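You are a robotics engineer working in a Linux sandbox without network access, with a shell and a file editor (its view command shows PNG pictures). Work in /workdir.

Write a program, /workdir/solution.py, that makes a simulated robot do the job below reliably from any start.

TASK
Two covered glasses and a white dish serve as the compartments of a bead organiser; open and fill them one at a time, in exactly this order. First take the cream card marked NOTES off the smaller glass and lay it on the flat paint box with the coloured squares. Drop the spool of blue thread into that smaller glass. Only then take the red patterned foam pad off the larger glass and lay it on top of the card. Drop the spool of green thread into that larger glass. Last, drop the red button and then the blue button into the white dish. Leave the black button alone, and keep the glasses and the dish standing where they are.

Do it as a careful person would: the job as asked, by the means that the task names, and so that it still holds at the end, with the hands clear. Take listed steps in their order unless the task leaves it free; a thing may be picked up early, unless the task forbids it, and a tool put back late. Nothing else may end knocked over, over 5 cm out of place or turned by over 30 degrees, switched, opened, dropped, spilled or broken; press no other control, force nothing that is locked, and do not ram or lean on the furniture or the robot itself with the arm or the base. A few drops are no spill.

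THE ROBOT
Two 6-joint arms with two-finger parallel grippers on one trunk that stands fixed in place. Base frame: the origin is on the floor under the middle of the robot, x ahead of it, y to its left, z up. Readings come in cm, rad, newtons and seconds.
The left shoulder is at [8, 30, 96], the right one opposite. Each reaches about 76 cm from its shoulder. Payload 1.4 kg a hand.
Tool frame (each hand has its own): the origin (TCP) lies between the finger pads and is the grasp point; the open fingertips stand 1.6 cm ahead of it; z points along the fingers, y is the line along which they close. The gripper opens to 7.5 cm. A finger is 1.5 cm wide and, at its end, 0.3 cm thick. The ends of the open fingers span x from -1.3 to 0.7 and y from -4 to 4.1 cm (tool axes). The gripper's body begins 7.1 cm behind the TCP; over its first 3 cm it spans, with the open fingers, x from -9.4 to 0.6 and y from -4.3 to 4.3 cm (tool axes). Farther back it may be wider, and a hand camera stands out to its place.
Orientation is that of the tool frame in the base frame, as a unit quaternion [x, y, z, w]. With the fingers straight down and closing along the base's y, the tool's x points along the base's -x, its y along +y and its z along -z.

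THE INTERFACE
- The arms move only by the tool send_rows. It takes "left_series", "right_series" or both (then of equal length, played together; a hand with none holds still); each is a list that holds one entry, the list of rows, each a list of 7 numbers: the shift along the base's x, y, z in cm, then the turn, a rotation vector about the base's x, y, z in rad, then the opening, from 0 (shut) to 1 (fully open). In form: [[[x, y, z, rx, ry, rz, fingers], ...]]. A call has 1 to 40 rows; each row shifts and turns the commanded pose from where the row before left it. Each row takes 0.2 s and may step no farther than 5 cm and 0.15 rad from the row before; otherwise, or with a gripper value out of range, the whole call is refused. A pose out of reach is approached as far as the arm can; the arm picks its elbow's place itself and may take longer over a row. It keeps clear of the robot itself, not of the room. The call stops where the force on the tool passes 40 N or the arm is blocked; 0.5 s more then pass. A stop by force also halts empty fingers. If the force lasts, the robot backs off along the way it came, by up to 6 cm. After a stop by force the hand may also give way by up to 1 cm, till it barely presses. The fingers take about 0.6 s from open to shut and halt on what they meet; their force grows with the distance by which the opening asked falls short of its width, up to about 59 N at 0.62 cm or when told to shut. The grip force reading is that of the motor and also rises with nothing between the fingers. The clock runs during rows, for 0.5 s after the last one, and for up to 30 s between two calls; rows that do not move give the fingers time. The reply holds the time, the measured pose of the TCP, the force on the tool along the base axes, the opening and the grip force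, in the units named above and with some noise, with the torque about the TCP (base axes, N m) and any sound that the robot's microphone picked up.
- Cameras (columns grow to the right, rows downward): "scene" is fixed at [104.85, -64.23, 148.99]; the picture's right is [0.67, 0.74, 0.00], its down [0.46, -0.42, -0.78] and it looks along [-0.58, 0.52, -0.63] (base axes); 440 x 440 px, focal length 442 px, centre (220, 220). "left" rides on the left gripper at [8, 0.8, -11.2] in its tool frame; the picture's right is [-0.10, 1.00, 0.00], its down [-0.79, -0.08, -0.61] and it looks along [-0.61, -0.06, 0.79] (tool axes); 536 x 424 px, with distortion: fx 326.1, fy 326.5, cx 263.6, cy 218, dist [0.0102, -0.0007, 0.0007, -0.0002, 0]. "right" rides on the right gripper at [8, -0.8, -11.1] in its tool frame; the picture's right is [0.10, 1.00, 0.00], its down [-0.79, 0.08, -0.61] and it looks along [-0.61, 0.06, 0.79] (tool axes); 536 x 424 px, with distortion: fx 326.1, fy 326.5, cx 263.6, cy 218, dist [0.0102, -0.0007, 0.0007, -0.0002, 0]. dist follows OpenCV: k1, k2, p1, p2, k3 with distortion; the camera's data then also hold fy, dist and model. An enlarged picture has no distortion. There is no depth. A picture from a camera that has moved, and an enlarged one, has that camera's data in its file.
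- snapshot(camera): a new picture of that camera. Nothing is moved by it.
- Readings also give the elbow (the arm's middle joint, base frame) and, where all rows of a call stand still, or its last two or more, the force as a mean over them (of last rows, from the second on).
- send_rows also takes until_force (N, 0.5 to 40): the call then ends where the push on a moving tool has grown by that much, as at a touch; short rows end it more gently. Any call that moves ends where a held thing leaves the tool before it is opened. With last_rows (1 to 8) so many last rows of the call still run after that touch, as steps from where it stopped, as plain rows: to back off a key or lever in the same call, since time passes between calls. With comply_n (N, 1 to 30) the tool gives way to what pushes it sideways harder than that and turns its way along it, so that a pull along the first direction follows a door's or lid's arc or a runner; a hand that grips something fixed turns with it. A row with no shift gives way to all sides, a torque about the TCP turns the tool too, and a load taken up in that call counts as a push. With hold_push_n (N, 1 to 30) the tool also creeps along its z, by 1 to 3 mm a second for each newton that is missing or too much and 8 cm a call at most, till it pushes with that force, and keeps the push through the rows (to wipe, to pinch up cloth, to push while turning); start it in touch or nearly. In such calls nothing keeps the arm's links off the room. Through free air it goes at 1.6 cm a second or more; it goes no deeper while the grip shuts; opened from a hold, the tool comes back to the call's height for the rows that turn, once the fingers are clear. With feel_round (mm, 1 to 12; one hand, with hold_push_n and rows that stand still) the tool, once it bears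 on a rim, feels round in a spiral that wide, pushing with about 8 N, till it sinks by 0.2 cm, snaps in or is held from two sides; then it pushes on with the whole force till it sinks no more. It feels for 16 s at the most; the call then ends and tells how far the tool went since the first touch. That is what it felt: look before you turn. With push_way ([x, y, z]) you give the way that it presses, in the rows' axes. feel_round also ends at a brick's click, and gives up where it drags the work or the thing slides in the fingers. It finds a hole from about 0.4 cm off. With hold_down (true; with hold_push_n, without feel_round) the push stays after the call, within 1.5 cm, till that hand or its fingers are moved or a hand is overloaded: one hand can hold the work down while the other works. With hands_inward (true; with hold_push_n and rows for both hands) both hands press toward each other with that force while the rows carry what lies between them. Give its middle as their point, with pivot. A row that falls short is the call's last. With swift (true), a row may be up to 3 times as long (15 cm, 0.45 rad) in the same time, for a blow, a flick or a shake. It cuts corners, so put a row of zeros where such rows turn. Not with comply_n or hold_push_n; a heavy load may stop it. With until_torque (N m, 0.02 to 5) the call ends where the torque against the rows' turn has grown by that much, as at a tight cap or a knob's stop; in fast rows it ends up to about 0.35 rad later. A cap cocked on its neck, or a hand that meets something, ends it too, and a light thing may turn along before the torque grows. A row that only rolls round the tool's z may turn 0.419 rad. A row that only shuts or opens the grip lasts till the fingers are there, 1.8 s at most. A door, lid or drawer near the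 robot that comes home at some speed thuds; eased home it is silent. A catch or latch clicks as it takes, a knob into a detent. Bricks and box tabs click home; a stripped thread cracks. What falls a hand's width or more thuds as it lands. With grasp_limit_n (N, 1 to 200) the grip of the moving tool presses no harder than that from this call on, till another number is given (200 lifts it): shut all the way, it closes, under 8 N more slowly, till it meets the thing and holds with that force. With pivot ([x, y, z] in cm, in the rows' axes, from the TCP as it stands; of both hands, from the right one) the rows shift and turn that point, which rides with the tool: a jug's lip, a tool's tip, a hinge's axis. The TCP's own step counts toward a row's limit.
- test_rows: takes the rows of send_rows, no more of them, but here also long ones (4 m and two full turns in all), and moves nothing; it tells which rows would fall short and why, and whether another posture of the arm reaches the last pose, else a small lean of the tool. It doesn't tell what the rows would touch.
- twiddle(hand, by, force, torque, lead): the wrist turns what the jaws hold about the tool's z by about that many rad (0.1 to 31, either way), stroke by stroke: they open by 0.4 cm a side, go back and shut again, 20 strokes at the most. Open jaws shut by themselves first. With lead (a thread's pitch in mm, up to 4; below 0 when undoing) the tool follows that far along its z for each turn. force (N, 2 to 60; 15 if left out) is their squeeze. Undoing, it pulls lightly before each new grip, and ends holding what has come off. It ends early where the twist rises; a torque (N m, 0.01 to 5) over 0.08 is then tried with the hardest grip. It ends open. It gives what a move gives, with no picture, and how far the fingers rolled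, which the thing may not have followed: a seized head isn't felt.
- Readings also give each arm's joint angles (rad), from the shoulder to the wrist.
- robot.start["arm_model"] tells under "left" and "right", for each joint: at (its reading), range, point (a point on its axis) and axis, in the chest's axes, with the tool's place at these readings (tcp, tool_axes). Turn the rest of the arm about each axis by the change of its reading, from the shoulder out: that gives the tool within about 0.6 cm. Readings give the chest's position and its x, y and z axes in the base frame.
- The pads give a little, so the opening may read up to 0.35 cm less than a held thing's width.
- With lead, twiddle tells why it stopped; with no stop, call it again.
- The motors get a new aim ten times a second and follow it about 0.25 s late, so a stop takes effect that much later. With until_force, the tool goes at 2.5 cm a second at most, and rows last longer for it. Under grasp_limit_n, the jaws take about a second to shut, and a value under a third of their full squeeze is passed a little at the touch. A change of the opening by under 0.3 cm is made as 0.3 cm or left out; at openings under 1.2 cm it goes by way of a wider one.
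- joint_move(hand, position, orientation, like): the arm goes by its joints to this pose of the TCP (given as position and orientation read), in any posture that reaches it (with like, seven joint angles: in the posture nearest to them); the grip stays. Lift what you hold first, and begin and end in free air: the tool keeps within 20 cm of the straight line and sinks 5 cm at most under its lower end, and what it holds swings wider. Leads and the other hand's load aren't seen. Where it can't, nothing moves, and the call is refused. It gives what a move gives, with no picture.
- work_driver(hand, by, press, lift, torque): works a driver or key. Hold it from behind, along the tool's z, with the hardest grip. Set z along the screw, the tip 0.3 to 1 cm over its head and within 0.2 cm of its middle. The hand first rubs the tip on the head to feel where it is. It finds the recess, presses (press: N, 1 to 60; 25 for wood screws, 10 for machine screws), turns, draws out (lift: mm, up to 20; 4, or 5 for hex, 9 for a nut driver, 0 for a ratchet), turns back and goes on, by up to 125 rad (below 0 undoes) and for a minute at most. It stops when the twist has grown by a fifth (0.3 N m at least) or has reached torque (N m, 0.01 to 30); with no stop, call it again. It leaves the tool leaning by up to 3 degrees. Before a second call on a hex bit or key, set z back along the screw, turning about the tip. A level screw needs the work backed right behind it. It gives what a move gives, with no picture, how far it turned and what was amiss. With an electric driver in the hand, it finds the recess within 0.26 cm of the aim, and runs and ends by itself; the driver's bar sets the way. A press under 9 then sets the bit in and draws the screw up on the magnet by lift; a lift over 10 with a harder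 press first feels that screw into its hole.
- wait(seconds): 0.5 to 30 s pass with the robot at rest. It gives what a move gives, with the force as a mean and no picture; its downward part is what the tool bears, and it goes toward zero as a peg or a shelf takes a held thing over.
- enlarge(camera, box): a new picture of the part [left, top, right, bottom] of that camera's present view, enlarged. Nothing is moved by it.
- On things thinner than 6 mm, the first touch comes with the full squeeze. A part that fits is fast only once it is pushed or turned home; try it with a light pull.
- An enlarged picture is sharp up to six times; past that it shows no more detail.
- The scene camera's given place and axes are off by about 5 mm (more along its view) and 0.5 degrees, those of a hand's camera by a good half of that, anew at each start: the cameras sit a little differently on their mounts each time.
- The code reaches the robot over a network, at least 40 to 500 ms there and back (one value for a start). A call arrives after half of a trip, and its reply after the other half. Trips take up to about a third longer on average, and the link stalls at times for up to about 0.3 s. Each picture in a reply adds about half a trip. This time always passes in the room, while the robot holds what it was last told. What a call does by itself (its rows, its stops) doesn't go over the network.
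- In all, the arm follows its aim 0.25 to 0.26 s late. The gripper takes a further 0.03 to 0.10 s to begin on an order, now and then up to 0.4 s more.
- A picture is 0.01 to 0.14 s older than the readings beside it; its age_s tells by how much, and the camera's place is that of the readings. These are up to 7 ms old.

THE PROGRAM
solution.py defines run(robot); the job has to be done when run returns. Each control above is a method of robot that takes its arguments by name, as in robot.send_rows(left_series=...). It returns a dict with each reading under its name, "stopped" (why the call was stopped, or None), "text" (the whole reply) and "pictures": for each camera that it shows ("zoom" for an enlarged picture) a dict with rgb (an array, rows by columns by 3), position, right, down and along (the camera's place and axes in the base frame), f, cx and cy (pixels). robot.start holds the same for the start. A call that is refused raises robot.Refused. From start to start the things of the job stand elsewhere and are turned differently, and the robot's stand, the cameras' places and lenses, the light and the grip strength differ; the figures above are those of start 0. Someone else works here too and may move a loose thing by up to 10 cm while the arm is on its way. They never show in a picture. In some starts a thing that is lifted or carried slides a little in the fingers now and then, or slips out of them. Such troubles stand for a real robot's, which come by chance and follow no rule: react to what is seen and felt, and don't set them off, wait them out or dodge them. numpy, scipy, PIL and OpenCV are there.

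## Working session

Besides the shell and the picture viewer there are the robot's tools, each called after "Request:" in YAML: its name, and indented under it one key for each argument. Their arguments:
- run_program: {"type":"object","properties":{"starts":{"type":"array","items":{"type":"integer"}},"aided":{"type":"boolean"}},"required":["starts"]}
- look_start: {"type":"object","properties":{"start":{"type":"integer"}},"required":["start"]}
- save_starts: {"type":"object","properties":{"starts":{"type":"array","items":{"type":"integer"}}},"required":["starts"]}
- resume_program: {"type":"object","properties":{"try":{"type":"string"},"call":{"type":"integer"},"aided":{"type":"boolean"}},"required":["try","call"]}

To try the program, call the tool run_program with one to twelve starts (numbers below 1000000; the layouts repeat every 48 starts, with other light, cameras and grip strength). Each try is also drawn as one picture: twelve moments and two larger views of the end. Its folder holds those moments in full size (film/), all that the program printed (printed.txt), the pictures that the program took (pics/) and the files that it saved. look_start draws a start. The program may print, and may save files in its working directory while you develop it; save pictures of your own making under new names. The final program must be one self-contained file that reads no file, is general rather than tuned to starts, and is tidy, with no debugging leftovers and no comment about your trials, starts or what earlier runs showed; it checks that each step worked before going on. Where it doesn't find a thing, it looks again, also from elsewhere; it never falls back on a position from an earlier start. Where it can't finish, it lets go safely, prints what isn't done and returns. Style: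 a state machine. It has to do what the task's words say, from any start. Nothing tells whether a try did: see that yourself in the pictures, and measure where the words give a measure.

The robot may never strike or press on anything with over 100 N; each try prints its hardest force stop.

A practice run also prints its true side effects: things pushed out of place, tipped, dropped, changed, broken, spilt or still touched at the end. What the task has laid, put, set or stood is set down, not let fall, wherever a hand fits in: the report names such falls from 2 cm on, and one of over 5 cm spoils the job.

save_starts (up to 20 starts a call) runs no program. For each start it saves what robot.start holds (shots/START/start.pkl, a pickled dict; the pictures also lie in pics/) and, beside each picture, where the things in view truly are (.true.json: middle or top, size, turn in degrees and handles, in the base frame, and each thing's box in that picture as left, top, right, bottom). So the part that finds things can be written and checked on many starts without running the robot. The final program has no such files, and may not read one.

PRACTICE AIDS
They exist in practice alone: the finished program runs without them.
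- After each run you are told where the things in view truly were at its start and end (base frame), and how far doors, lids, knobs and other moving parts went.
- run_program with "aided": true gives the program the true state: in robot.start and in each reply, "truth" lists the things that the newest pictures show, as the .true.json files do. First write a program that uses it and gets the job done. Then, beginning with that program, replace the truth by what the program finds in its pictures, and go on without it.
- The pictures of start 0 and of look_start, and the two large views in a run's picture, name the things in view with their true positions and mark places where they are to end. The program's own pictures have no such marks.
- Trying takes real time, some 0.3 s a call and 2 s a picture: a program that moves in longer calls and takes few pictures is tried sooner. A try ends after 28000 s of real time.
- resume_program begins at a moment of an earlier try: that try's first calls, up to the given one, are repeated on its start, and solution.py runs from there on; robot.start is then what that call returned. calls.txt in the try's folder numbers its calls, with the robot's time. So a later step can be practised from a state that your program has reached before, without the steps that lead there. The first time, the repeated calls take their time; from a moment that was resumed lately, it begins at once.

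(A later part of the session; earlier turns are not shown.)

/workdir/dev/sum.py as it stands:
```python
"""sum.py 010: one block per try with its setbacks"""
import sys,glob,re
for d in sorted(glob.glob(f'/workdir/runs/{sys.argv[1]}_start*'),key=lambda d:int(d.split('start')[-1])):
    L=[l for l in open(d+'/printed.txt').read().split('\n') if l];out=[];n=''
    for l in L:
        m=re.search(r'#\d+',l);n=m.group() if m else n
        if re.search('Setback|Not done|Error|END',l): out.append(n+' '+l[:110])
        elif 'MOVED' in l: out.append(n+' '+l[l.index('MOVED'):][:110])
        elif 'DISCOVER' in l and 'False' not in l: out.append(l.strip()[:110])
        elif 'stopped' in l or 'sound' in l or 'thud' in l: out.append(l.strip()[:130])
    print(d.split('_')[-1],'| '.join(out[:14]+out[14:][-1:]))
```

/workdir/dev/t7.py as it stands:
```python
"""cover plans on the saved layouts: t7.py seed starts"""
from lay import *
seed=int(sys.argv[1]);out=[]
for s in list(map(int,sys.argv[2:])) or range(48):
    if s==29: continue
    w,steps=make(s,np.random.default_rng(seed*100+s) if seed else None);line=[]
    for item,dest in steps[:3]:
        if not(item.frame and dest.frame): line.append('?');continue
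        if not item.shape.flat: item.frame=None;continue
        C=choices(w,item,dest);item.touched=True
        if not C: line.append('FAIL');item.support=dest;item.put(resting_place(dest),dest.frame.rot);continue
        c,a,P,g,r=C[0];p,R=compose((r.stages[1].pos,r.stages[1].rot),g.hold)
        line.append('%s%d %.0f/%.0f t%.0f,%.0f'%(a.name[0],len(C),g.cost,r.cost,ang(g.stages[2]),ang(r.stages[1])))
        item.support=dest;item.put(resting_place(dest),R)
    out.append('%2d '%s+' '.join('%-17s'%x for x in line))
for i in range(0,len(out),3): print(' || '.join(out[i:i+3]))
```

Request:
run_program:
  starts: [2,15,37,13,4,6,8,9,10,11,14,16]

```text
start 2: the program ran to its end; ended at 488 s after 179 calls; force stops 0; side effects: none; picture: runs/011_start2/film.png
truly, at the start (base frame, cm): chipboard journal card middle [41.1, 18.7, 88.1], turned 60.0 degrees; paint box middle [43.4, 4.4, 80.8], turned -1.0 degrees; thread spool middle [55.6, 18.8, 82.1], turned -159.0 degrees; glass of colour wash middle [41.1, 18.7, 84.0], turned -30.0 degrees; damask foam stamp middle [35.3, -11.1, 89.6], turned -151.0 degrees; thread spool middle [38.4, -24.2, 82.1], turned 58.0 degrees; rinse glass middle [35.3, -11.1, 84.6], turned -151.0 degrees; button middle [37.2, -36.6, 80.2], turned -106.0 degrees; glue dish middle [54.4, -28.7, 81.5], turned -86.0 degrees; button middle [36.0, -4.1, 80.2], turned -90.0 degrees; button middle [54.0, 38.9, 80.2], turned -90.0 degrees; bottom tea-dyed page middle [76.0, -28.5, 80.0], its own corners [[61.7, -18.2, 80.0], [62.4, -39.8, 80.1], [90.3, -38.8, 80.0], [89.6, -17.2, 80.0]], 100% lying open; middle tea-dyed page middle [76.3, -28.9, 80.1], its own corners [[62.4, -18.0, 80.0], [62.3, -39.6, 80.1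], [90.2, -39.8, 80.0], [90.3, -18.2, 80.1]], 100% lying open; top tea-dyed page middle [76.6, -29.3, 80.1], its own corners [[63.2, -17.8, 80.1], [62.1, -39.4, 80.1], [90.0, -40.8, 80.1], [91.1, -19.2, 80.1]], 100% lying open; sienna brayer middle [72.5, -4.0, 81.3], turned -89.0 degrees
truly, at the end (base frame, cm): chipboard journal card middle [44.1, 0.0, 81.7], turned -27.0 degrees; paint box middle [43.7, 4.4, 80.8], turned 0.0 degrees; thread spool middle [41.3, 18.8, 83.3], turned -149.0 degrees; glass of colour wash middle [41.1, 18.7, 84.0], turned -30.0 degrees; damask foam stamp middle [44.4, -0.1, 82.2], turned -120.0 degrees; thread spool middle [36.4, -10.7, 83.3], turned 67.0 degrees; rinse glass middle [35.3, -11.1, 84.6], turned -151.0 degrees; button middle [54.5, -29.9, 81.0], turned -2.0 degrees; glue dish middle [54.4, -28.7, 81.5], turned -86.0 degrees; button middle [54.6, -27.5, 81.0], turned 113.0 degrees; button middle [54.0, 38.9, 80.2], turned -90.0 degrees
truly, parts that move: spare black brayer roller turns from 0 (shut) to 360 (open) degrees: 0 at the start, 0 to 0 on the way, 0 at the end; sienna brayer roller turns from 0 (shut) to 360 (open) degrees: 0 at the start, 0 to 0 on the way, 0 at the end

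start 15: the program ran to its end; ended at 387 s after 175 calls; force stops 0; side effects: none; picture: runs/011_start15/film.png
truly, at the start (base frame, cm): chipboard journal card middle [54.3, 31.6, 88.1], turned 122.0 degrees; paint box middle [57.1, 15.0, 80.8], turned -85.0 degrees; thread spool middle [53.6, 63.6, 82.1], turned 129.0 degrees; glass of colour wash middle [54.3, 31.6, 84.0], turned 32.0 degrees; damask foam stamp middle [39.4, 11.3, 89.6], turned 93.0 degrees; thread spool middle [40.8, 2.9, 82.1], turned -148.0 degrees; rinse glass middle [39.4, 11.3, 84.6], turned 93.0 degrees; button middle [46.0, -21.8, 80.2], turned -139.0 degrees; glue dish middle [55.6, -1.1, 81.5], turned -92.0 degrees; button middle [40.7, 17.0, 80.2], turned 58.0 degrees; button middle [59.0, 65.7, 80.2], turned -90.0 degrees; sienna brayer middle [77.5, -9.0, 81.3], turned -89.0 degrees; spare black brayer middle [76.8, -54.0, 81.3], turned -87.0 degrees; top tea-dyed page middle [81.6, -34.3, 80.1], its own corners [[68.2, -22.8, 80.1], [67.1, -44.4, 80.1], [95.0, -45.8, 80.1], [96.1, -24.2, 80.1]], 100% lying open
truly, at the end (base frame, cm): chipboard journal card middle [53.9, 14.0, 81.7], turned 123.0 degrees; paint box middle [57.1, 15.0, 80.8], turned -85.0 degrees; thread spool middle [53.7, 31.6, 83.3], turned 99.0 degrees; glass of colour wash middle [54.3, 31.6, 84.0], turned 32.0 degrees; damask foam stamp middle [53.8, 13.9, 82.2], turned 112.0 degrees; thread spool middle [38.8, 10.3, 83.3], turned -133.0 degrees; rinse glass middle [39.4, 11.3, 84.6], turned 93.0 degrees; button middle [55.3, -2.2, 81.0], turned -128.0 degrees; glue dish middle [55.6, -1.1, 81.5], turned -92.0 degrees; button middle [55.6, 0.0, 81.0], turned 1.0 degrees
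truly, parts that move: sienna brayer roller turns from 0 (shut) to 360 (open) degrees: 0 at the start, 0 to 0 on the way, 0 at the end

start 37: the program ran to its end; ended at 395 s after 169 calls; force stops 0; side effects: none; picture: runs/011_start37/film.png
truly, at the start (base frame, cm): chipboard journal card middle [54.5, 57.8, 88.1], turned 140.0 degrees; paint box middle [51.5, 35.3, 80.8], turned 82.0 degrees; thread spool middle [44.3, 70.6, 82.1], turned 63.0 degrees; glass of colour wash middle [54.5, 57.8, 84.0], turned 50.0 degrees; damask foam stamp middle [39.4, 16.6, 89.6], turned 108.0 degrees; thread spool middle [55.8, 8.6, 82.1], turned -28.0 degrees; rinse glass middle [39.4, 16.6, 84.6], turned 108.0 degrees; button middle [43.9, -11.7, 80.2], turned 180.0 degrees; glue dish middle [49.6, -4.6, 81.5], turned -180.0 degrees; button middle [36.1, 43.2, 80.2], turned 138.0 degrees; spare black brayer middle [71.8, -49.0, 81.3], turned -87.0 degrees; bottom tea-dyed page middle [76.0, -28.5, 80.0], its own corners [[61.7, -18.2, 80.0], [62.4, -39.8, 80.1], [90.3, -38.8, 80.0], [89.6, -17.2, 80.0]], 100% lying open; middle tea-dyed page middle [76.3, -28.9, 80.1], its own corners [[62.4, -18.0, 80.0], [62.3, -39.6, 80.1], [90.2, -39.8, 80.0], [90.3, -18.2, 80.1]], 100% lying open; top tea-dyed page middle [76.6, -29.3, 80.1], its own corners [[63.2, -17.8, 80.1], [62.1, -39.4, 80.1], [90.0, -40.8, 80.1], [91.1, -19.2, 80.1]], 100% lying open; sienna brayer middle [72.5, -4.0, 81.3], turned -89.0 degrees; spare black brayer roller middle [79.8, -48.6, 81.6], turned to 0.0 degrees (shut 0.0, open 360.0)
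truly, at the end (base frame, cm): chipboard journal card middle [54.3, 34.4, 81.7], turned 126.0 degrees; paint box middle [51.5, 35.3, 80.8], turned 81.0 degrees; thread spool middle [55.8, 58.3, 83.3], turned 55.0 degrees; glass of colour wash middle [54.5, 57.8, 84.0], turned 50.0 degrees; damask foam stamp middle [54.9, 34.5, 82.2], turned 72.0 degrees; rinse glass middle [39.4, 16.6, 84.6], turned 110.0 degrees; button middle [49.5, -5.5, 81.0], turned 14.0 degrees; glue dish middle [49.6, -4.6, 81.5], turned -180.0 degrees; button middle [49.9, -3.2, 81.0], turned 25.0 degrees
truly, parts that move: spare black brayer roller turns from 0 (shut) to 360 (open) degrees: 0 at the start, 0 to 0 on the way, 0 at the end; sienna brayer roller turns from 0 (shut) to 360 (open) degrees: 0 at the start, 0 to 0 on the way, 0 at the end

start 13: the program ran to its end; ended at 461 s after 186 calls; force stops 0; side effects: none; picture: runs/011_start13/film.png
truly, at the start (base frame, cm): chipboard journal card middle [55.1, 27.7, 88.1], turned 76.0 degrees; paint box middle [67.2, 7.8, 80.8], turned 13.0 degrees; thread spool middle [67.3, 33.2, 82.1], turned -65.0 degrees; glass of colour wash middle [55.1, 27.7, 84.0], turned -15.0 degrees; damask foam stamp middle [50.2, -13.0, 89.6], turned 145.0 degrees; thread spool middle [63.5, -20.0, 82.1], turned 3.0 degrees; rinse glass middle [50.2, -13.0, 84.6], turned 145.0 degrees; button middle [51.4, -30.0, 80.2], turned 39.0 degrees; glue dish middle [63.4, -34.9, 81.5], turned -13.0 degrees; button middle [64.6, -4.4, 80.2], turned -79.0 degrees
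truly, at the end (base frame, cm): chipboard journal card middle [67.1, 5.6, 81.6], turned 13.0 degrees; paint box middle [67.1, 7.8, 80.8], turned 13.0 degrees; thread spool middle [55.5, 28.3, 83.3], turned -22.0 degrees; glass of colour wash middle [55.1, 27.7, 84.0], turned -15.0 degrees; damask foam stamp middle [67.2, 5.8, 82.2], turned 114.0 degrees; thread spool middle [49.3, -12.8, 83.3], turned 20.0 degrees; rinse glass middle [50.2, -13.0, 84.6], turned 145.0 degrees; button middle [63.3, -36.0, 81.0], turned 7.0 degrees; glue dish middle [63.4, -34.9, 81.5], turned -13.0 degrees; button middle [62.9, -34.3, 81.2], turned -94.0 degrees
truly, parts that move: spare black brayer roller turns from 0 (shut) to 360 (open) degrees: 0 at the start, 0 to 0 on the way, 0 at the end; sienna brayer roller turns from 0 (shut) to 360 (open) degrees: 0 at the start, 0 to 0 on the way, 0 at the end

start 4: the program ran to its end; ended at 393 s after 176 calls; force stops 0; side effects: none; picture: runs/011_start4/film.png
truly, at the start (base frame, cm): chipboard journal card middle [51.9, 21.9, 88.1], turned 160.0 degrees; paint box middle [54.3, 5.9, 80.8], turned -106.0 degrees; thread spool middle [60.1, 25.0, 82.1], turned 123.0 degrees; glass of colour wash middle [51.9, 21.9, 84.0], turned 69.0 degrees; damask foam stamp middle [43.8, -17.0, 89.6], turned -130.0 degrees; thread spool middle [49.3, -31.1, 82.1], turned -167.0 degrees; rinse glass middle [43.8, -17.0, 84.6], turned -130.0 degrees; button middle [47.3, -37.1, 80.2], turned -36.0 degrees; glue dish middle [61.2, -41.3, 81.5], turned 112.0 degrees; button middle [42.7, -4.3, 80.2], turned 128.0 degrees; button middle [59.0, 38.0, 80.2], turned -90.0 degrees; sienna brayer middle [77.5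, -9.0, 81.3], turned -89.0 degrees; bottom tea-dyed page middle [81.0, -33.5, 80.0], its own corners [[66.7, -23.2, 80.0], [67.4, -44.8, 80.1], [95.3, -43.8, 80.0], [94.6, -22.2, 80.0]], 100% lying open; middle tea-dyed page middle [81.3, -33.9, 80.1], its own corners [[67.4, -23.0, 80.0], [67.3, -44.6, 80.1], [95.2, -44.8, 80.0], [95.3, -23.2, 80.1]], 100% lying open; spare black brayer middle [76.8, -54.0, 81.3], turned -87.0 degrees; top tea-dyed page middle [81.6, -34.3, 80.1], its own corners [[68.2, -22.8, 80.1], [67.1, -44.4, 80.1], [95.0, -45.8, 80.1], [96.1, -24.2, 80.1]], 100% lying open
truly, at the end (base frame, cm): chipboard journal card middle [51.9, 6.7, 81.7], turned -159.0 degrees; paint box middle [54.3, 5.9, 80.8], turned -106.0 degrees; thread spool middle [51.8, 22.0, 83.3], turned 115.0 degrees; glass of colour wash middle [51.9, 21.9, 84.0], turned 70.0 degrees; damask foam stamp middle [51.7, 7.3, 82.2], turned -71.0 degrees; rinse glass middle [43.8, -17.0, 84.6], turned -130.0 degrees; button middle [60.7, -42.6, 81.0], turned -43.0 degrees; glue dish middle [61.2, -41.3, 81.5], turned 112.0 degrees; button middle [61.5, -40.6, 81.0], turned 81.0 degrees; button middle [59.0, 38.0, 80.2], turned -90.0 degrees
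truly, parts that move: sienna brayer roller turns from 0 (shut) to 360 (open) degrees: 0 at the start, 0 to 0 on the way, 0 at the end; spare black brayer roller turns from 0 (shut) to 360 (open) degrees: 0 at the start, 0 to 0 on the way, 0 at the end

start 6: the program ran to its end; ended at 481 s after 183 calls; force stops 0; side effects: none; picture: runs/011_start6/film.png
truly, at the start (base frame, cm): chipboard journal card middle [45.6, 37.5, 88.1], turned 21.0 degrees; paint box middle [53.0, 15.8, 80.8], turned 28.0 degrees; thread spool middle [59.5, 36.9, 82.1], turned 174.0 degrees; glass of colour wash middle [45.6, 37.5, 84.0], turned -69.0 degrees; damask foam stamp middle [45.6, -5.0, 89.6], turned 76.0 degrees; thread spool middle [43.0, -26.7, 82.1], turned 61.0 degrees; rinse glass middle [45.6, -5.0, 84.6], turned 76.0 degrees; button middle [50.6, -21.6, 80.2], turned -110.0 degrees; glue dish middle [58.9, -14.0, 81.5], turned -117.0 degrees; button middle [39.2, -1.4, 80.2], turned -160.0 degrees; button middle [59.0, 52.6, 80.2], turned -90.0 degrees; sienna brayer middle [77.5, -9.0, 81.3], turned -89.0 degrees; bottom tea-dyed page middle [81.0, -33.5, 80.0], its own corners [[66.7, -23.2, 80.0], [67.4, -44.8, 80.1], [95.3, -43.8, 80.0], [94.6, -22.2, 80.0]], 100% lying open; spare black brayer middle [76.8, -54.0, 81.3], turned -87.0 degrees; middle tea-dyed page middle [81.3, -33.9, 80.1], its own corners [[67.4, -23.0, 80.0], [67.3, -44.6, 80.1], [95.2, -44.8, 80.0], [95.3, -23.2, 80.1]], 100% lying open; top tea-dyed page middle [81.6, -34.3, 80.1], its own corners [[68.2, -22.8, 80.1], [67.1, -44.4, 80.1], [95.0, -45.8, 80.1], [96.1, -24.2, 80.1]], 100% lying open
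truly, at the end (base frame, cm): chipboard journal card middle [53.2, 12.6, 81.7], turned 16.0 degrees; paint box middle [53.0, 15.8, 80.8], turned 28.0 degrees; thread spool middle [45.0, 37.9, 83.3], turned -160.0 degrees; glass of colour wash middle [45.6, 37.5, 84.0], turned -69.0 degrees; damask foam stamp middle [53.3, 12.5, 82.2], turned 100.0 degrees; thread spool middle [45.0, -5.2, 83.3], turned 78.0 degrees; rinse glass middle [45.6, -5.0, 84.6], turned 76.0 degrees; button middle [58.4, -14.8, 81.0], turned -87.0 degrees; glue dish middle [58.9, -14.0, 81.5], turned -117.0 degrees; button middle [58.2, -12.5, 81.0], turned 133.0 degrees; button middle [59.0, 52.6, 80.2], turned -90.0 degrees
truly, parts that move: sienna brayer roller turns from 0 (shut) to 360 (open) degrees: 0 at the start, 0 to 0 on the way, 0 at the end

start 8: the program ran to its end; ended at 473 s after 188 calls; force stops 0; side effects: none; picture: runs/011_start8/film.png
truly, at the start (base frame, cm): chipboard journal card middle [54.2, 5.4, 88.1], turned 84.0 degrees; paint box middle [56.4, -10.0, 80.8], turned 167.0 degrees; thread spool middle [57.4, 12.4, 82.1], turned -21.0 degrees; glass of colour wash middle [54.2, 5.4, 84.0], turned -6.0 degrees; damask foam stamp middle [45.8, -25.2, 89.6], turned 65.0 degrees; thread spool middle [41.9, -34.6, 82.1], turned -47.0 degrees; rinse glass middle [45.8, -25.2, 84.6], turned 65.0 degrees; button middle [38.3, -46.1, 80.2], turned 75.0 degrees; glue dish middle [56.9, -53.1, 81.5], turned 10.0 degrees; button middle [37.4, -11.6, 80.2], turned 43.0 degrees; button middle [59.0, 28.5, 80.2], turned -90.0 degrees
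truly, at the end (base frame, cm): chipboard journal card middle [56.1, -7.5, 81.7], turned 16.0 degrees; paint box middle [56.2, -9.9, 80.8], turned 167.0 degrees; thread spool middle [54.0, 5.2, 82.6], turned -19.0 degrees; glass of colour wash middle [54.2, 5.4, 84.0], turned -6.0 degrees; damask foam stamp middle [56.1, -7.1, 82.2], turned 112.0 degrees; thread spool middle [46.6, -25.7, 83.3], turned -47.0 degrees; rinse glass middle [45.8, -25.2, 84.6], turned 65.0 degrees; button middle [57.0, -54.0, 81.0], turned 76.0 degrees; glue dish middle [56.9, -53.1, 81.5], turned 10.0 degrees; button middle [56.9, -51.8, 81.0], turned -88.0 degrees; button middle [59.0, 28.5, 80.2], turned -90.0 degrees
truly, parts that move: sienna brayer roller turns from 0 (shut) to 360 (open) degrees: 0 at the start, 0 to 0 on the way, 0 at the end; spare black brayer roller turns from 0 (shut) to 360 (open) degrees: 0 at the start, 0 to 0 on the way, 0 at the end

start 9: the program ran to its end; ended at 451 s after 200 calls; force stops 0; side effects: none; picture: runs/011_start9/film.png
truly, at the start (base frame, cm): chipboard journal card middle [47.3, 45.2, 88.1], turned -118.0 degrees; paint box middle [49.3, 29.8, 80.8], turned -12.0 degrees; thread spool middle [39.1, 48.0, 82.1], turned 120.0 degrees; glass of colour wash middle [47.3, 45.2, 84.0], turned 152.0 degrees; damask foam stamp middle [40.2, 6.5, 89.6], turned -1.0 degrees; thread spool middle [36.3, -7.0, 82.1], turned -173.0 degrees; rinse glass middle [40.2, 6.5, 84.6], turned -1.0 degrees; button middle [50.4, -5.0, 80.2], turned -78.0 degrees; glue dish middle [57.4, -16.5, 81.5], turned -101.0 degrees; button middle [39.8, 16.2, 80.2], turned 31.0 degrees; sienna brayer middle [72.5, -9.0,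 81.3], turned -89.0 degrees; bottom tea-dyed page middle [76.0, -33.5, 80.0], its own corners [[61.7, -23.2, 80.0], [62.4, -44.8, 80.1], [90.3, -43.8, 80.0], [89.6, -22.2, 80.0]], 100% lying open; middle tea-dyed page middle [76.3, -33.9, 80.1], its own corners [[62.4, -23.0, 80.0], [62.3, -44.6, 80.1], [90.2, -44.8, 80.0], [90.3, -23.2, 80.1]], 100% lying open; top tea-dyed page middle [76.6, -34.3, 80.1], its own corners [[63.2, -22.8, 80.1], [62.1, -44.4, 80.1], [90.0, -45.8, 80.1], [91.1, -24.2, 80.1]], 100% lying open; spare black brayer middle [71.8, -54.0, 81.3], turned -87.0 degrees
truly, at the end (base frame, cm): chipboard journal card middle [49.1, 27.3, 81.7], turned -171.0 degrees; paint box middle [49.3, 29.8, 80.8], turned -12.0 degrees; thread spool middle [47.3, 45.6, 83.3], turned 104.0 degrees; glass of colour wash middle [47.3, 45.2, 84.0], turned 152.0 degrees; damask foam stamp middle [49.9, 27.1, 82.2], turned 79.0 degrees; thread spool middle [40.1, 6.6, 83.3], turned -151.0 degrees; rinse glass middle [40.3, 6.5, 84.6], turned -1.0 degrees; button middle [57.5, -17.7, 81.0], turned -56.0 degrees; glue dish middle [57.4, -16.5, 81.5], turned -101.0 degrees; button middle [57.7, -15.7, 81.2], turned -7.0 degrees
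truly, parts that move: spare black brayer roller turns from 0 (shut) to 360 (open) degrees: 0 at the start, 0 to 0 on the way, 0 at the end; sienna brayer roller turns from 0 (shut) to 360 (open) degrees: 0 at the start, 0 to 0 on the way, 0 at the end

start 10: the program ran to its end; ended at 402 s after 178 calls; force stops 0; side effects: none; picture: runs/011_start10/film.png
truly, at the start (base frame, cm): chipboard journal card middle [44.9, 35.1, 88.1], turned 174.0 degrees; paint box middle [59.9, 15.9, 80.8], turned -14.0 degrees; thread spool middle [60.2, 37.4, 82.1], turned -152.0 degrees; glass of colour wash middle [44.9, 35.1, 84.0], turned 84.0 degrees; damask foam stamp middle [61.8, -3.5, 89.6], turned 148.0 degrees; thread spool middle [48.4, -14.7, 82.1], turned 169.0 degrees; rinse glass middle [61.8, -3.5, 84.6], turned 148.0 degrees; button middle [42.2, -16.4, 80.2], turned 179.0 degrees; glue dish middle [55.8, -27.0, 81.5], turned 119.0 degrees; button middle [49.4, 4.5, 80.2], turned -125.0 degrees; button middle [64.0, 51.3, 80.2], turned -90.0 degrees
truly, at the end (base frame, cm): chipboard journal card middle [59.3, 13.0, 81.7], turned 162.0 degrees; paint box middle [59.9, 15.9, 80.8], turned -14.0 degrees; thread spool middle [44.9, 35.2, 83.3], turned -133.0 degrees; glass of colour wash middle [44.9, 35.1, 84.0], turned 84.0 degrees; damask foam stamp middle [59.4, 13.0, 82.2], turned 93.0 degrees; thread spool middle [61.7, -3.4, 83.3], turned 127.0 degrees; rinse glass middle [61.8, -3.5, 84.6], turned 148.0 degrees; button middle [55.8, -28.1, 81.0], turned -106.0 degrees; glue dish middle [55.8, -27.0, 81.5], turned 119.0 degrees; button middle [55.9, -25.7, 81.0], turned 109.0 degrees
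truly, parts that move: sienna brayer roller turns from 0 (shut) to 360 (open) degrees: 0 at the start, 0 to 0 on the way, 0 at the end; spare black brayer roller turns from 0 (shut) to 360 (open) degrees: 0 at the start, 0 to 0 on the way, 0 at the end

start 11: the program ran to its end; ended at 421 s after 188 calls; force stops 0; side effects: none; picture: runs/011_start11/film.png
truly, at the start (base frame, cm): chipboard journal card middle [51.7, 43.9, 88.1], turned 101.0 degrees; paint box middle [56.9, 27.0, 80.8], turned 180.0 degrees; thread spool middle [51.4, 55.9, 82.1], turned -179.0 degrees; glass of colour wash middle [51.7, 43.9, 84.0], turned 11.0 degrees; damask foam stamp middle [53.4, 7.7, 89.6], turned 107.0 degrees; thread spool middle [42.8, -4.4, 82.1], turned -92.0 degrees; rinse glass middle [53.4, 7.7, 84.6], turned 107.0 degrees; button middle [51.0, -25.7, 80.2], turned -32.0 degrees; glue dish middle [55.3, -5.2, 81.5], turned 133.0 degrees; button middle [64.0, 60.8, 80.2], turned -90.0 degrees
truly, at the end (base frame, cm): chipboard journal card middle [57.0, 29.5, 81.7], turned 26.0 degrees; paint box middle [56.9, 27.0, 80.8], turned 180.0 degrees; thread spool middle [51.4, 43.8, 83.3], turned 175.0 degrees; glass of colour wash middle [51.7, 43.9, 84.0], turned 12.0 degrees; damask foam stamp middle [57.1, 29.7, 82.2], turned 115.0 degrees; thread spool middle [53.7, 7.5, 82.6], turned 75.0 degrees; rinse glass middle [53.4, 7.7, 84.6], turned 107.0 degrees; button middle [55.4, -6.0, 81.0], turned -3.0 degrees; glue dish middle [55.3, -5.2, 81.5], turned 133.0 degrees; button middle [55.8, -3.9, 81.2], turned -31.0 degrees
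truly, parts that move: sienna brayer roller turns from 0 (shut) to 360 (open) degrees: 0 at the start, 0 to 0 on the way, 0 at the end

start 14: the program ran to its end; ended at 475 s after 177 calls; force stops 0; side effects: none; picture: runs/011_start14/film.png
truly, at the start (base frame, cm): chipboard journal card middle [50.2, 41.8, 88.1], turned 130.0 degrees; paint box middle [49.6, 24.9, 80.8], turned 6.0 degrees; thread spool middle [56.0, 55.2, 82.1], turned -63.0 degrees; glass of colour wash middle [50.2, 41.8, 84.0], turned 40.0 degrees; damask foam stamp middle [54.2, 8.1, 89.6], turned -56.0 degrees; thread spool middle [43.5, -0.4, 82.1], turned -48.0 degrees; rinse glass middle [54.2, 8.1, 84.6], turned -56.0 degrees; button middle [52.8, -10.0, 80.2], turned -110.0 degrees; glue dish middle [55.4, -19.3, 81.5], turned 74.0 degrees; button middle [40.0, 10.4, 80.2], turned -45.0 degrees; button middle [59.0, 58.4, 80.2], turned -90.0 degrees; sienna brayer middle [77.5, -14.0, 81.3], turned -89.0 degrees; bottom tea-dyed page middle [81.0, -38.5, 80.0], its own corners [[66.7, -28.2, 80.0], [67.4, -49.8, 80.1], [95.3, -48.8, 80.0], [94.6, -27.2, 80.0]], 100% lying open; middle tea-dyed page middle [81.3, -38.9, 80.1], its own corners [[67.4, -28.0, 80.0], [67.3, -49.6, 80.1], [95.2, -49.8, 80.0], [95.3, -28.2, 80.1]], 100% lying open; top tea-dyed page middle [81.6, -39.3, 80.1], its own corners [[68.2, -27.8, 80.1], [67.1, -49.4, 80.1], [95.0, -50.8, 80.1], [96.1, -29.2, 80.1]], 100% lying open
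truly, at the end (base frame, cm): chipboard journal card middle [49.8, 22.3, 81.7], turned -176.0 degrees; paint box middle [49.6, 24.8, 80.8], turned 6.0 degrees; thread spool middle [50.9, 42.2, 83.3], turned -116.0 degrees; glass of colour wash middle [50.2, 41.8, 84.0], turned 40.0 degrees; damask foam stamp middle [49.3, 22.5, 82.2], turned -85.0 degrees; thread spool middle [54.6, 7.2, 83.3], turned -25.0 degrees; rinse glass middle [54.2, 8.1, 84.6], turned -56.0 degrees; button middle [55.5, -20.3, 81.0], turned -116.0 degrees; glue dish middle [55.4, -19.3, 81.5], turned 74.0 degrees; button middle [55.2, -18.2, 81.2], turned -74.0 degrees; button middle [59.0, 58.4, 80.2], turned -90.0 degrees
truly, parts that move: sienna brayer roller turns from 0 (shut) to 360 (open) degrees: 0 at the start, 0 to 0 on the way, 0 at the end

start 16: the program ran to its end; ended at 411 s after 188 calls; force stops 0; side effects: none; picture: runs/011_start16/film.png
truly, at the start (base frame, cm): chipboard journal card middle [55.7, 27.1, 88.1], turned 8.0 degrees; paint box middle [52.5, 10.3, 80.8], turned 6.0 degrees; thread spool middle [60.9, 38.4, 82.1], turned -62.0 degrees; glass of colour wash middle [55.7, 27.1, 84.0], turned -82.0 degrees; damask foam stamp middle [43.7, -9.6, 89.6], turned -35.0 degrees; thread spool middle [58.3, -22.6, 82.1], turned 145.0 degrees; rinse glass middle [43.7, -9.6, 84.6], turned -35.0 degrees; button middle [42.3, -30.4, 80.2], turned -14.0 degrees; glue dish middle [60.0, -36.0, 81.5], turned -149.0 degrees; button middle [51.0, -0.2, 80.2], turned -105.0 degrees; bottom tea-dyed page middle [81.0, -28.5, 80.0], its own corners [[66.7, -18.2, 80.0], [67.4, -39.8, 80.1], [95.3, -38.8, 80.0], [94.6, -17.2, 80.0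]], 100% lying open; middle tea-dyed page middle [81.3, -28.9, 80.1], its own corners [[67.4, -18.0, 80.0], [67.3, -39.6, 80.1], [95.2, -39.8, 80.0], [95.3, -18.2, 80.1]], 100% lying open; top tea-dyed page middle [81.6, -29.3, 80.1], its own corners [[68.2, -17.8, 80.1], [67.1, -39.4, 80.1], [95.0, -40.8, 80.1], [96.1, -19.2, 80.1]], 100% lying open; sienna brayer middle [77.5, -4.0, 81.3], turned -89.0 degrees
truly, at the end (base frame, cm): chipboard journal card middle [52.4, 7.9, 81.6], turned 9.0 degrees; paint box middle [52.2, 10.2, 80.8], turned 6.0 degrees; thread spool middle [55.1, 26.8, 83.3], turned -67.0 degrees; glass of colour wash middle [55.7, 27.1, 84.0], turned -82.0 degrees; damask foam stamp middle [52.2, 7.7, 82.2], turned -69.0 degrees; thread spool middle [44.0, -9.6, 83.3], turned 173.0 degrees; rinse glass middle [43.7, -9.6, 84.6], turned -35.0 degrees; button middle [60.0, -37.0, 81.0], turned -28.0 degrees; glue dish middle [60.0, -36.0, 81.5], turned -149.0 degrees; button middle [60.2, -34.8, 81.0], turned -143.0 degrees; button middle [59.0, 45.3, 80.2], turned -90.0 degrees
truly, parts that move: spare black brayer roller turns from 0 (shut) to 360 (open) degrees: 0 at the start, 0 to 0 on the way, 0 at the end; sienna brayer roller turns from 0 (shut) to 360 (open) degrees: 0 at the start, 0 to 0 on the way, 0 at the end
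```

```bash
cd /workdir; python dev/sum.py 011; grep -h -A5 "GRASP card\|GRASP foam" runs/011*/printed.txt | grep -B1 "CARRY" | grep -o "tilt.*\|CARRY [a-z]*\|] gap.*" | paste - - - | head -30
```

```text
start2 #59 MOVED card [ 0.6  -2.15  0.09]| #123 Setback in APPROACH: the red button is not seen where it was| #125 MOVED red button [ 7.11 -4.94  0.01]| #147 Setback in APPROACH: the blue button is not seen where it was| #178 END t=488 calls 180 cpu 61
start4 #59 MOVED card [0.79 0.32 0.03]| #175 END t=393 calls 177 cpu 47
start6 #60 MOVED card [-0.34 -1.01  0.06]| #104 MOVED foam pad [ 0.59 -0.33 -0.03]| #147 Setback in GRASP: the blue button is not seen where it was| #182 END t=481 calls 184 cpu 54
start8 #145 MOVED blue button [ 3.73 -8.35 -0.  ]| #145 Setback in GRASP: the blue button has moved| #152 Setback in GRASP: the blue button is not seen where it was| #187 END t=473 calls 189 cpu 47
start9 #65 MOVED card [ 0.79  0.23 -0.08]| #102 Setback in CARRY: the card is not seen where it was| #117 MOVED foam pad [ 1.44 -0.25  0.15]| #122 MOVED green spool [6.91 1.36 0.  ]| #122 Setback in GRASP: the green spool has moved| #199 END t=451 calls 201 cpu 54
start10 #61 MOVED card [ 0.76 -0.61  0.04]| #66 Setback in GRASP: the blue spool is not seen where it was| #70 MOVED blue spool [ 5.97 -4.55  0.02]| #110 MOVED foam pad [ 0.88  0.04 -0.04]| #177 END t=402 calls 179 cpu 43
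start11 #51 Setback in CARRY: the paint box is not seen where it was| #110 MOVED foam pad [ 0.52  0.7  -0.03]| #165 Setback in CARRY: the white dish is not seen where it was| #187 END t=421 calls 189 cpu 42
start13 #51 Setback in CARRY: the paint box is not seen where it was| #70 Setback in GRASP: the blue spool is not seen where it was| #74 MOVED blue spool [-4.19  7.55  0.01]| #185 END t=461 calls 187 cpu 36
start14 #59 MOVED card [0.79 0.39 0.06]| #176 END t=475 calls 178 cpu 42
start15 #93 MOVED card [ 0.56 -0.72  0.08]| #101 MOVED foam pad [ 0.39 -0.61  0.07]| #174 END t=387 calls 176 cpu 50
start16 #55 Setback in CARRY: the paint box is not seen where it was| #113 Setback in GRASP: the green spool is not seen where it was| #117 MOVED green spool [-4.76 -2.53 -0.01]| #187 END t=411 calls 189 cpu 48
start37 #61 MOVED card [ 0.61 -0.99 -0.01]| #102 MOVED foam pad [ 1.11 -0.07 -0.12]| #168 END t=395 calls 170 cpu 41
tilt 24 F [-0.1, 0.8, -2.9] gap 0.2	CARRY card	] gap 0.17 23.1
tilt 6 F [1.7, 0.0, -3.2] gap 0.55	CARRY foam	] gap 0.43 27.4
tilt 18 F [-0.7, 0.7, -2.6] gap 0.2	CARRY card	] gap 0.17 24.6
tilt 12 F [0.2, -0.5, -2.1] gap 0.53	CARRY foam	] gap 0.42 25.6
tilt 12 F [0.4, -0.9, -2.6] gap 0.16	CARRY card	] gap 0.16 29.7
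tilt 12 F [0.4, 0.3, -3.4] gap 0.54	CARRY foam	] gap 0.46 23.3
tilt 18 F [-1.0, -0.3, -1.7] gap 0.19	CARRY card	] gap 0.16 23.3
tilt 12 F [0.0, -0.8, -2.9] gap 0.57	CARRY foam	] gap 0.43 26.0
tilt 18 F [0.1, -1.0, -2.2] gap 0.2	CARRY card	] gap 0.17 22.5
tilt 18 F [0.3, -0.3, -2.9] gap 0.53	CARRY foam	] gap 0.45 26.9
tilt 18 F [-2.2, -0.3, -3.2] gap 0.22	CARRY card	] gap 0.16 25.9
tilt 18 F [-0.1, -0.8, -3.7] gap 0.58	CARRY foam	] gap 0.43 27.6
tilt 24 F [-0.5, 0.3, -1.9] gap 0.21	CARRY card	] gap 0.18 23.4
tilt 12 F [0.6, 0.1, -3.0] gap 0.53	CARRY foam	] gap 0.45 21.6
tilt 18 F [2.1, 2.6, -2.5] gap 0.18	CARRY card	] gap 0.16 21.8
tilt 24 F [-1.2, 2.8, -2.2] gap 0.51	CARRY foam	] gap 0.44 22.3
tilt 18 F [0.9, 0.3, -4.1] gap 0.22	CARRY card	] gap 0.18 25.1
tilt 12 F [0.7, 1.2, -2.0] gap 0.54	CARRY foam	] gap 0.47 22.6
tilt 24 F [-0.4, -0.2, -2.1] gap 0.17	CARRY card	] gap 0.15 22.1
tilt 18 F [-0.3, 1.1, -3.4] gap 0.55	CARRY foam	] gap 0.47 20.8
tilt 12 F [0.5, -1.0, -2.8] gap 0.2	CARRY card	] gap 0.19 24.3
tilt 12 F [0.6, 0.1, -2.2] gap 0.53	CARRY foam	] gap 0.46 22.0
tilt 18 F [-0.2, 0.4, -3.1] gap 0.17	CARRY card	] gap 0.17 21.8
tilt 24 F [-1.8, 0.6, -2.3] gap 0.53	CARRY foam	] gap 0.45 21.4
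```

```bash
cd /workdir && wc -l dev/src/* && cat dev/build.py dev/wrap.py
```

```text
  221 dev/src/1_geometry.py
  194 dev/src/2_things.py
  243 dev/src/3_vision.py
  348 dev/src/4_world.py
  300 dev/src/5_planning.py
  172 dev/src/6_control.py
  297 dev/src/7_job.py
 1775 total
"""python dev/build.py [dev]: joins dev/src into solution.py (dev: with the recording wrapper); always writes dev/sol.py"""
import glob,sys
src='\n\n'.join(open(f).read() for f in sorted(glob.glob('/workdir/dev/src/*.py')))
open('/workdir/dev/sol.py','w').write(src)
long=[i+1 for i,l in enumerate(src.split('\n')) if len(l)>100]
if long: print('long lines',long)
if 'dev' in sys.argv[1:]: open('/workdir/solution.py','w').write(src+'\n\n'+open('/workdir/dev/wrap.py').read()+''.join(open(f).read() for f in sys.argv[2:]))
if 'final' in sys.argv[1:]: open('/workdir/solution.py','w').write(src)
print(src.count('\n'),'lines')
# ---- dev wrapper
import pickle as _pk, time as _tm, traceback as _tb
np.set_printoptions(precision=2, suppress=True, linewidth=170)
_WATCH = False; _HOOKS = []
class _Rec:
    def __init__(s, r): s.r = r; s.start = r.start; s.Refused = r.Refused; s.log = []; s.keep('start', {}, r.start); s.last = r.start
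    def keep(s, n, k, r):
        r = dict(r); r['pictures'] = {c: dict(p, rgb=cv2.imencode('.png', p['rgb'])[1]) for c, p in r.get('pictures', {}).items()}; s.log.append((n, k, r))
    def __getattr__(s, n):
        def f(**k):
            r = getattr(s.r, n)(**k); s.keep(n, k, r)
            if 't' in r and 'left_position' in r: s.last = r
            odd = [l for l in r['text'].split('\n') if l and not l.startswith(('t:', 'left', 'right', 'chest', 'truth'))]
            if n == 'send_rows' and (odd or r['stopped']): print('   #%d' % (len(s.log) - 1), r['stopped'], odd)
            return r
        return f
def run(robot):
    rec = _Rec(robot); job = Job(rec); w = job.world; count = [0]
    def traced(name, f):
        def g():
            count[0] += 1
            if count[0] > 400: raise RuntimeError('too many states')
            a = job.arm
            print('#%d t=%.0f %s' % (len(rec.log) - 1, rec.last['t'], name.upper()), job.steps[0][0].name if job.steps else '', *((a.name, a.pose[0], 'gap', a.gap, rec.last[a.name + '_finger_force']) if a else ()))
            job.state_name = name
            out = f()
            if name == 'survey':
                flush()
                print('   ', {t.name: (t.pos[:2].round(1).tolist(), sum(f is t.frame for f, m in w.sightings)) for t in w.placed})
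                for a in w.arms: print('   ', a.shift.value, np.degrees(a.bend.value[:6]), a.mount_error.value[:3])
            return out
        return g
    for st in State:
        if hasattr(job, st.name.lower()): setattr(job, st.name.lower(), traced(st.name.lower(), getattr(job, st.name.lower())))
    cases = []; pending = []; init = View.__init__
    def vinit(v, picture, camera, hulls, margin, *a, **k):
        init(v, picture, camera, hulls, margin, *a, **k); pending.append(dict(i=len(rec.log) - 1, cam=camera, hulls=hulls, margin=margin, state=job.state_name, step=job.steps and [t.name for t in job.steps[0]]))
    View.__init__ = vinit
    def flush():
        for c in pending:
            cam = c.pop('cam'); cam.update(); cases.append(dict(c, pose=(cam.pos, cam.rot), things={t.name: (t.pos, t.frame.rot, t.support and t.support.name) for t in w.placed}))
        pending.clear()
    obs = w.observe
    def observe(view, *a, **k):
        fr = {t: t.frame for t in w.things}; c = view.camera.carrier; p = c and c.pos.copy()
        ok = obs(view, *a, **k); seen = [t for t in w.placed if any(f is t.frame and m.camera is view.camera for f, m in w.sightings)]
        print('   #%d saw' % (len(rec.log) - 1), [t.name for t in seen], 'corr', c and c.pos - p, *['MOVED %s %s' % (t.name, t.pos - (fr[t].pos if fr[t] else 0)) for t in seen if t.frame is not fr[t]])
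        flush()
        return ok
    w.observe = observe
    area = View.area_of
    def area_of(v, *a):
        x = area(v, *a); print('   area %.1f' % x); return x
    View.area_of = area_of
    disc = w.discover
    def discover(view, t):
        r = disc(view, t); print('   #%d DISCOVER' % (len(rec.log) - 1), t.name, r and (t.pos, type(t.shape).__name__, t.support and t.support.name)); return r
    w.discover = discover
    glide = job.rig.glide
    def watched(arm, *stages, **k):
        glide(arm, *stages, **k)
        print('   #%d glide err' % (len(rec.log) - 1), arm.pose[0] - stages[-1].pos, 'tilt %.0f' % np.degrees(np.arcsin(-np.clip(stages[-1].rot[2, 2], -1, 1))), 'F', rec.last[arm.name + '_ft_force'], 'gap', arm.gap)
        if _WATCH and _WATCH(job): job.rig.zoom(arm.pose[0], 13)
    job.rig.glide = watched
    for f in _HOOKS: f(job, rec)
    try: job.run()
    except Exception: print(_tb.format_exc())
    print('END t=%.0f calls %d cpu %.0f' % (rec.last['t'], len(rec.log), _tm.process_time()))
    View.__init__ = init; View.area_of = area; flush(); _pk.dump(cases, open('cases.pkl', 'wb'))
    _pk.dump(rec.log, open('log.pkl', 'wb'))
    print('\n' * 3000)
```

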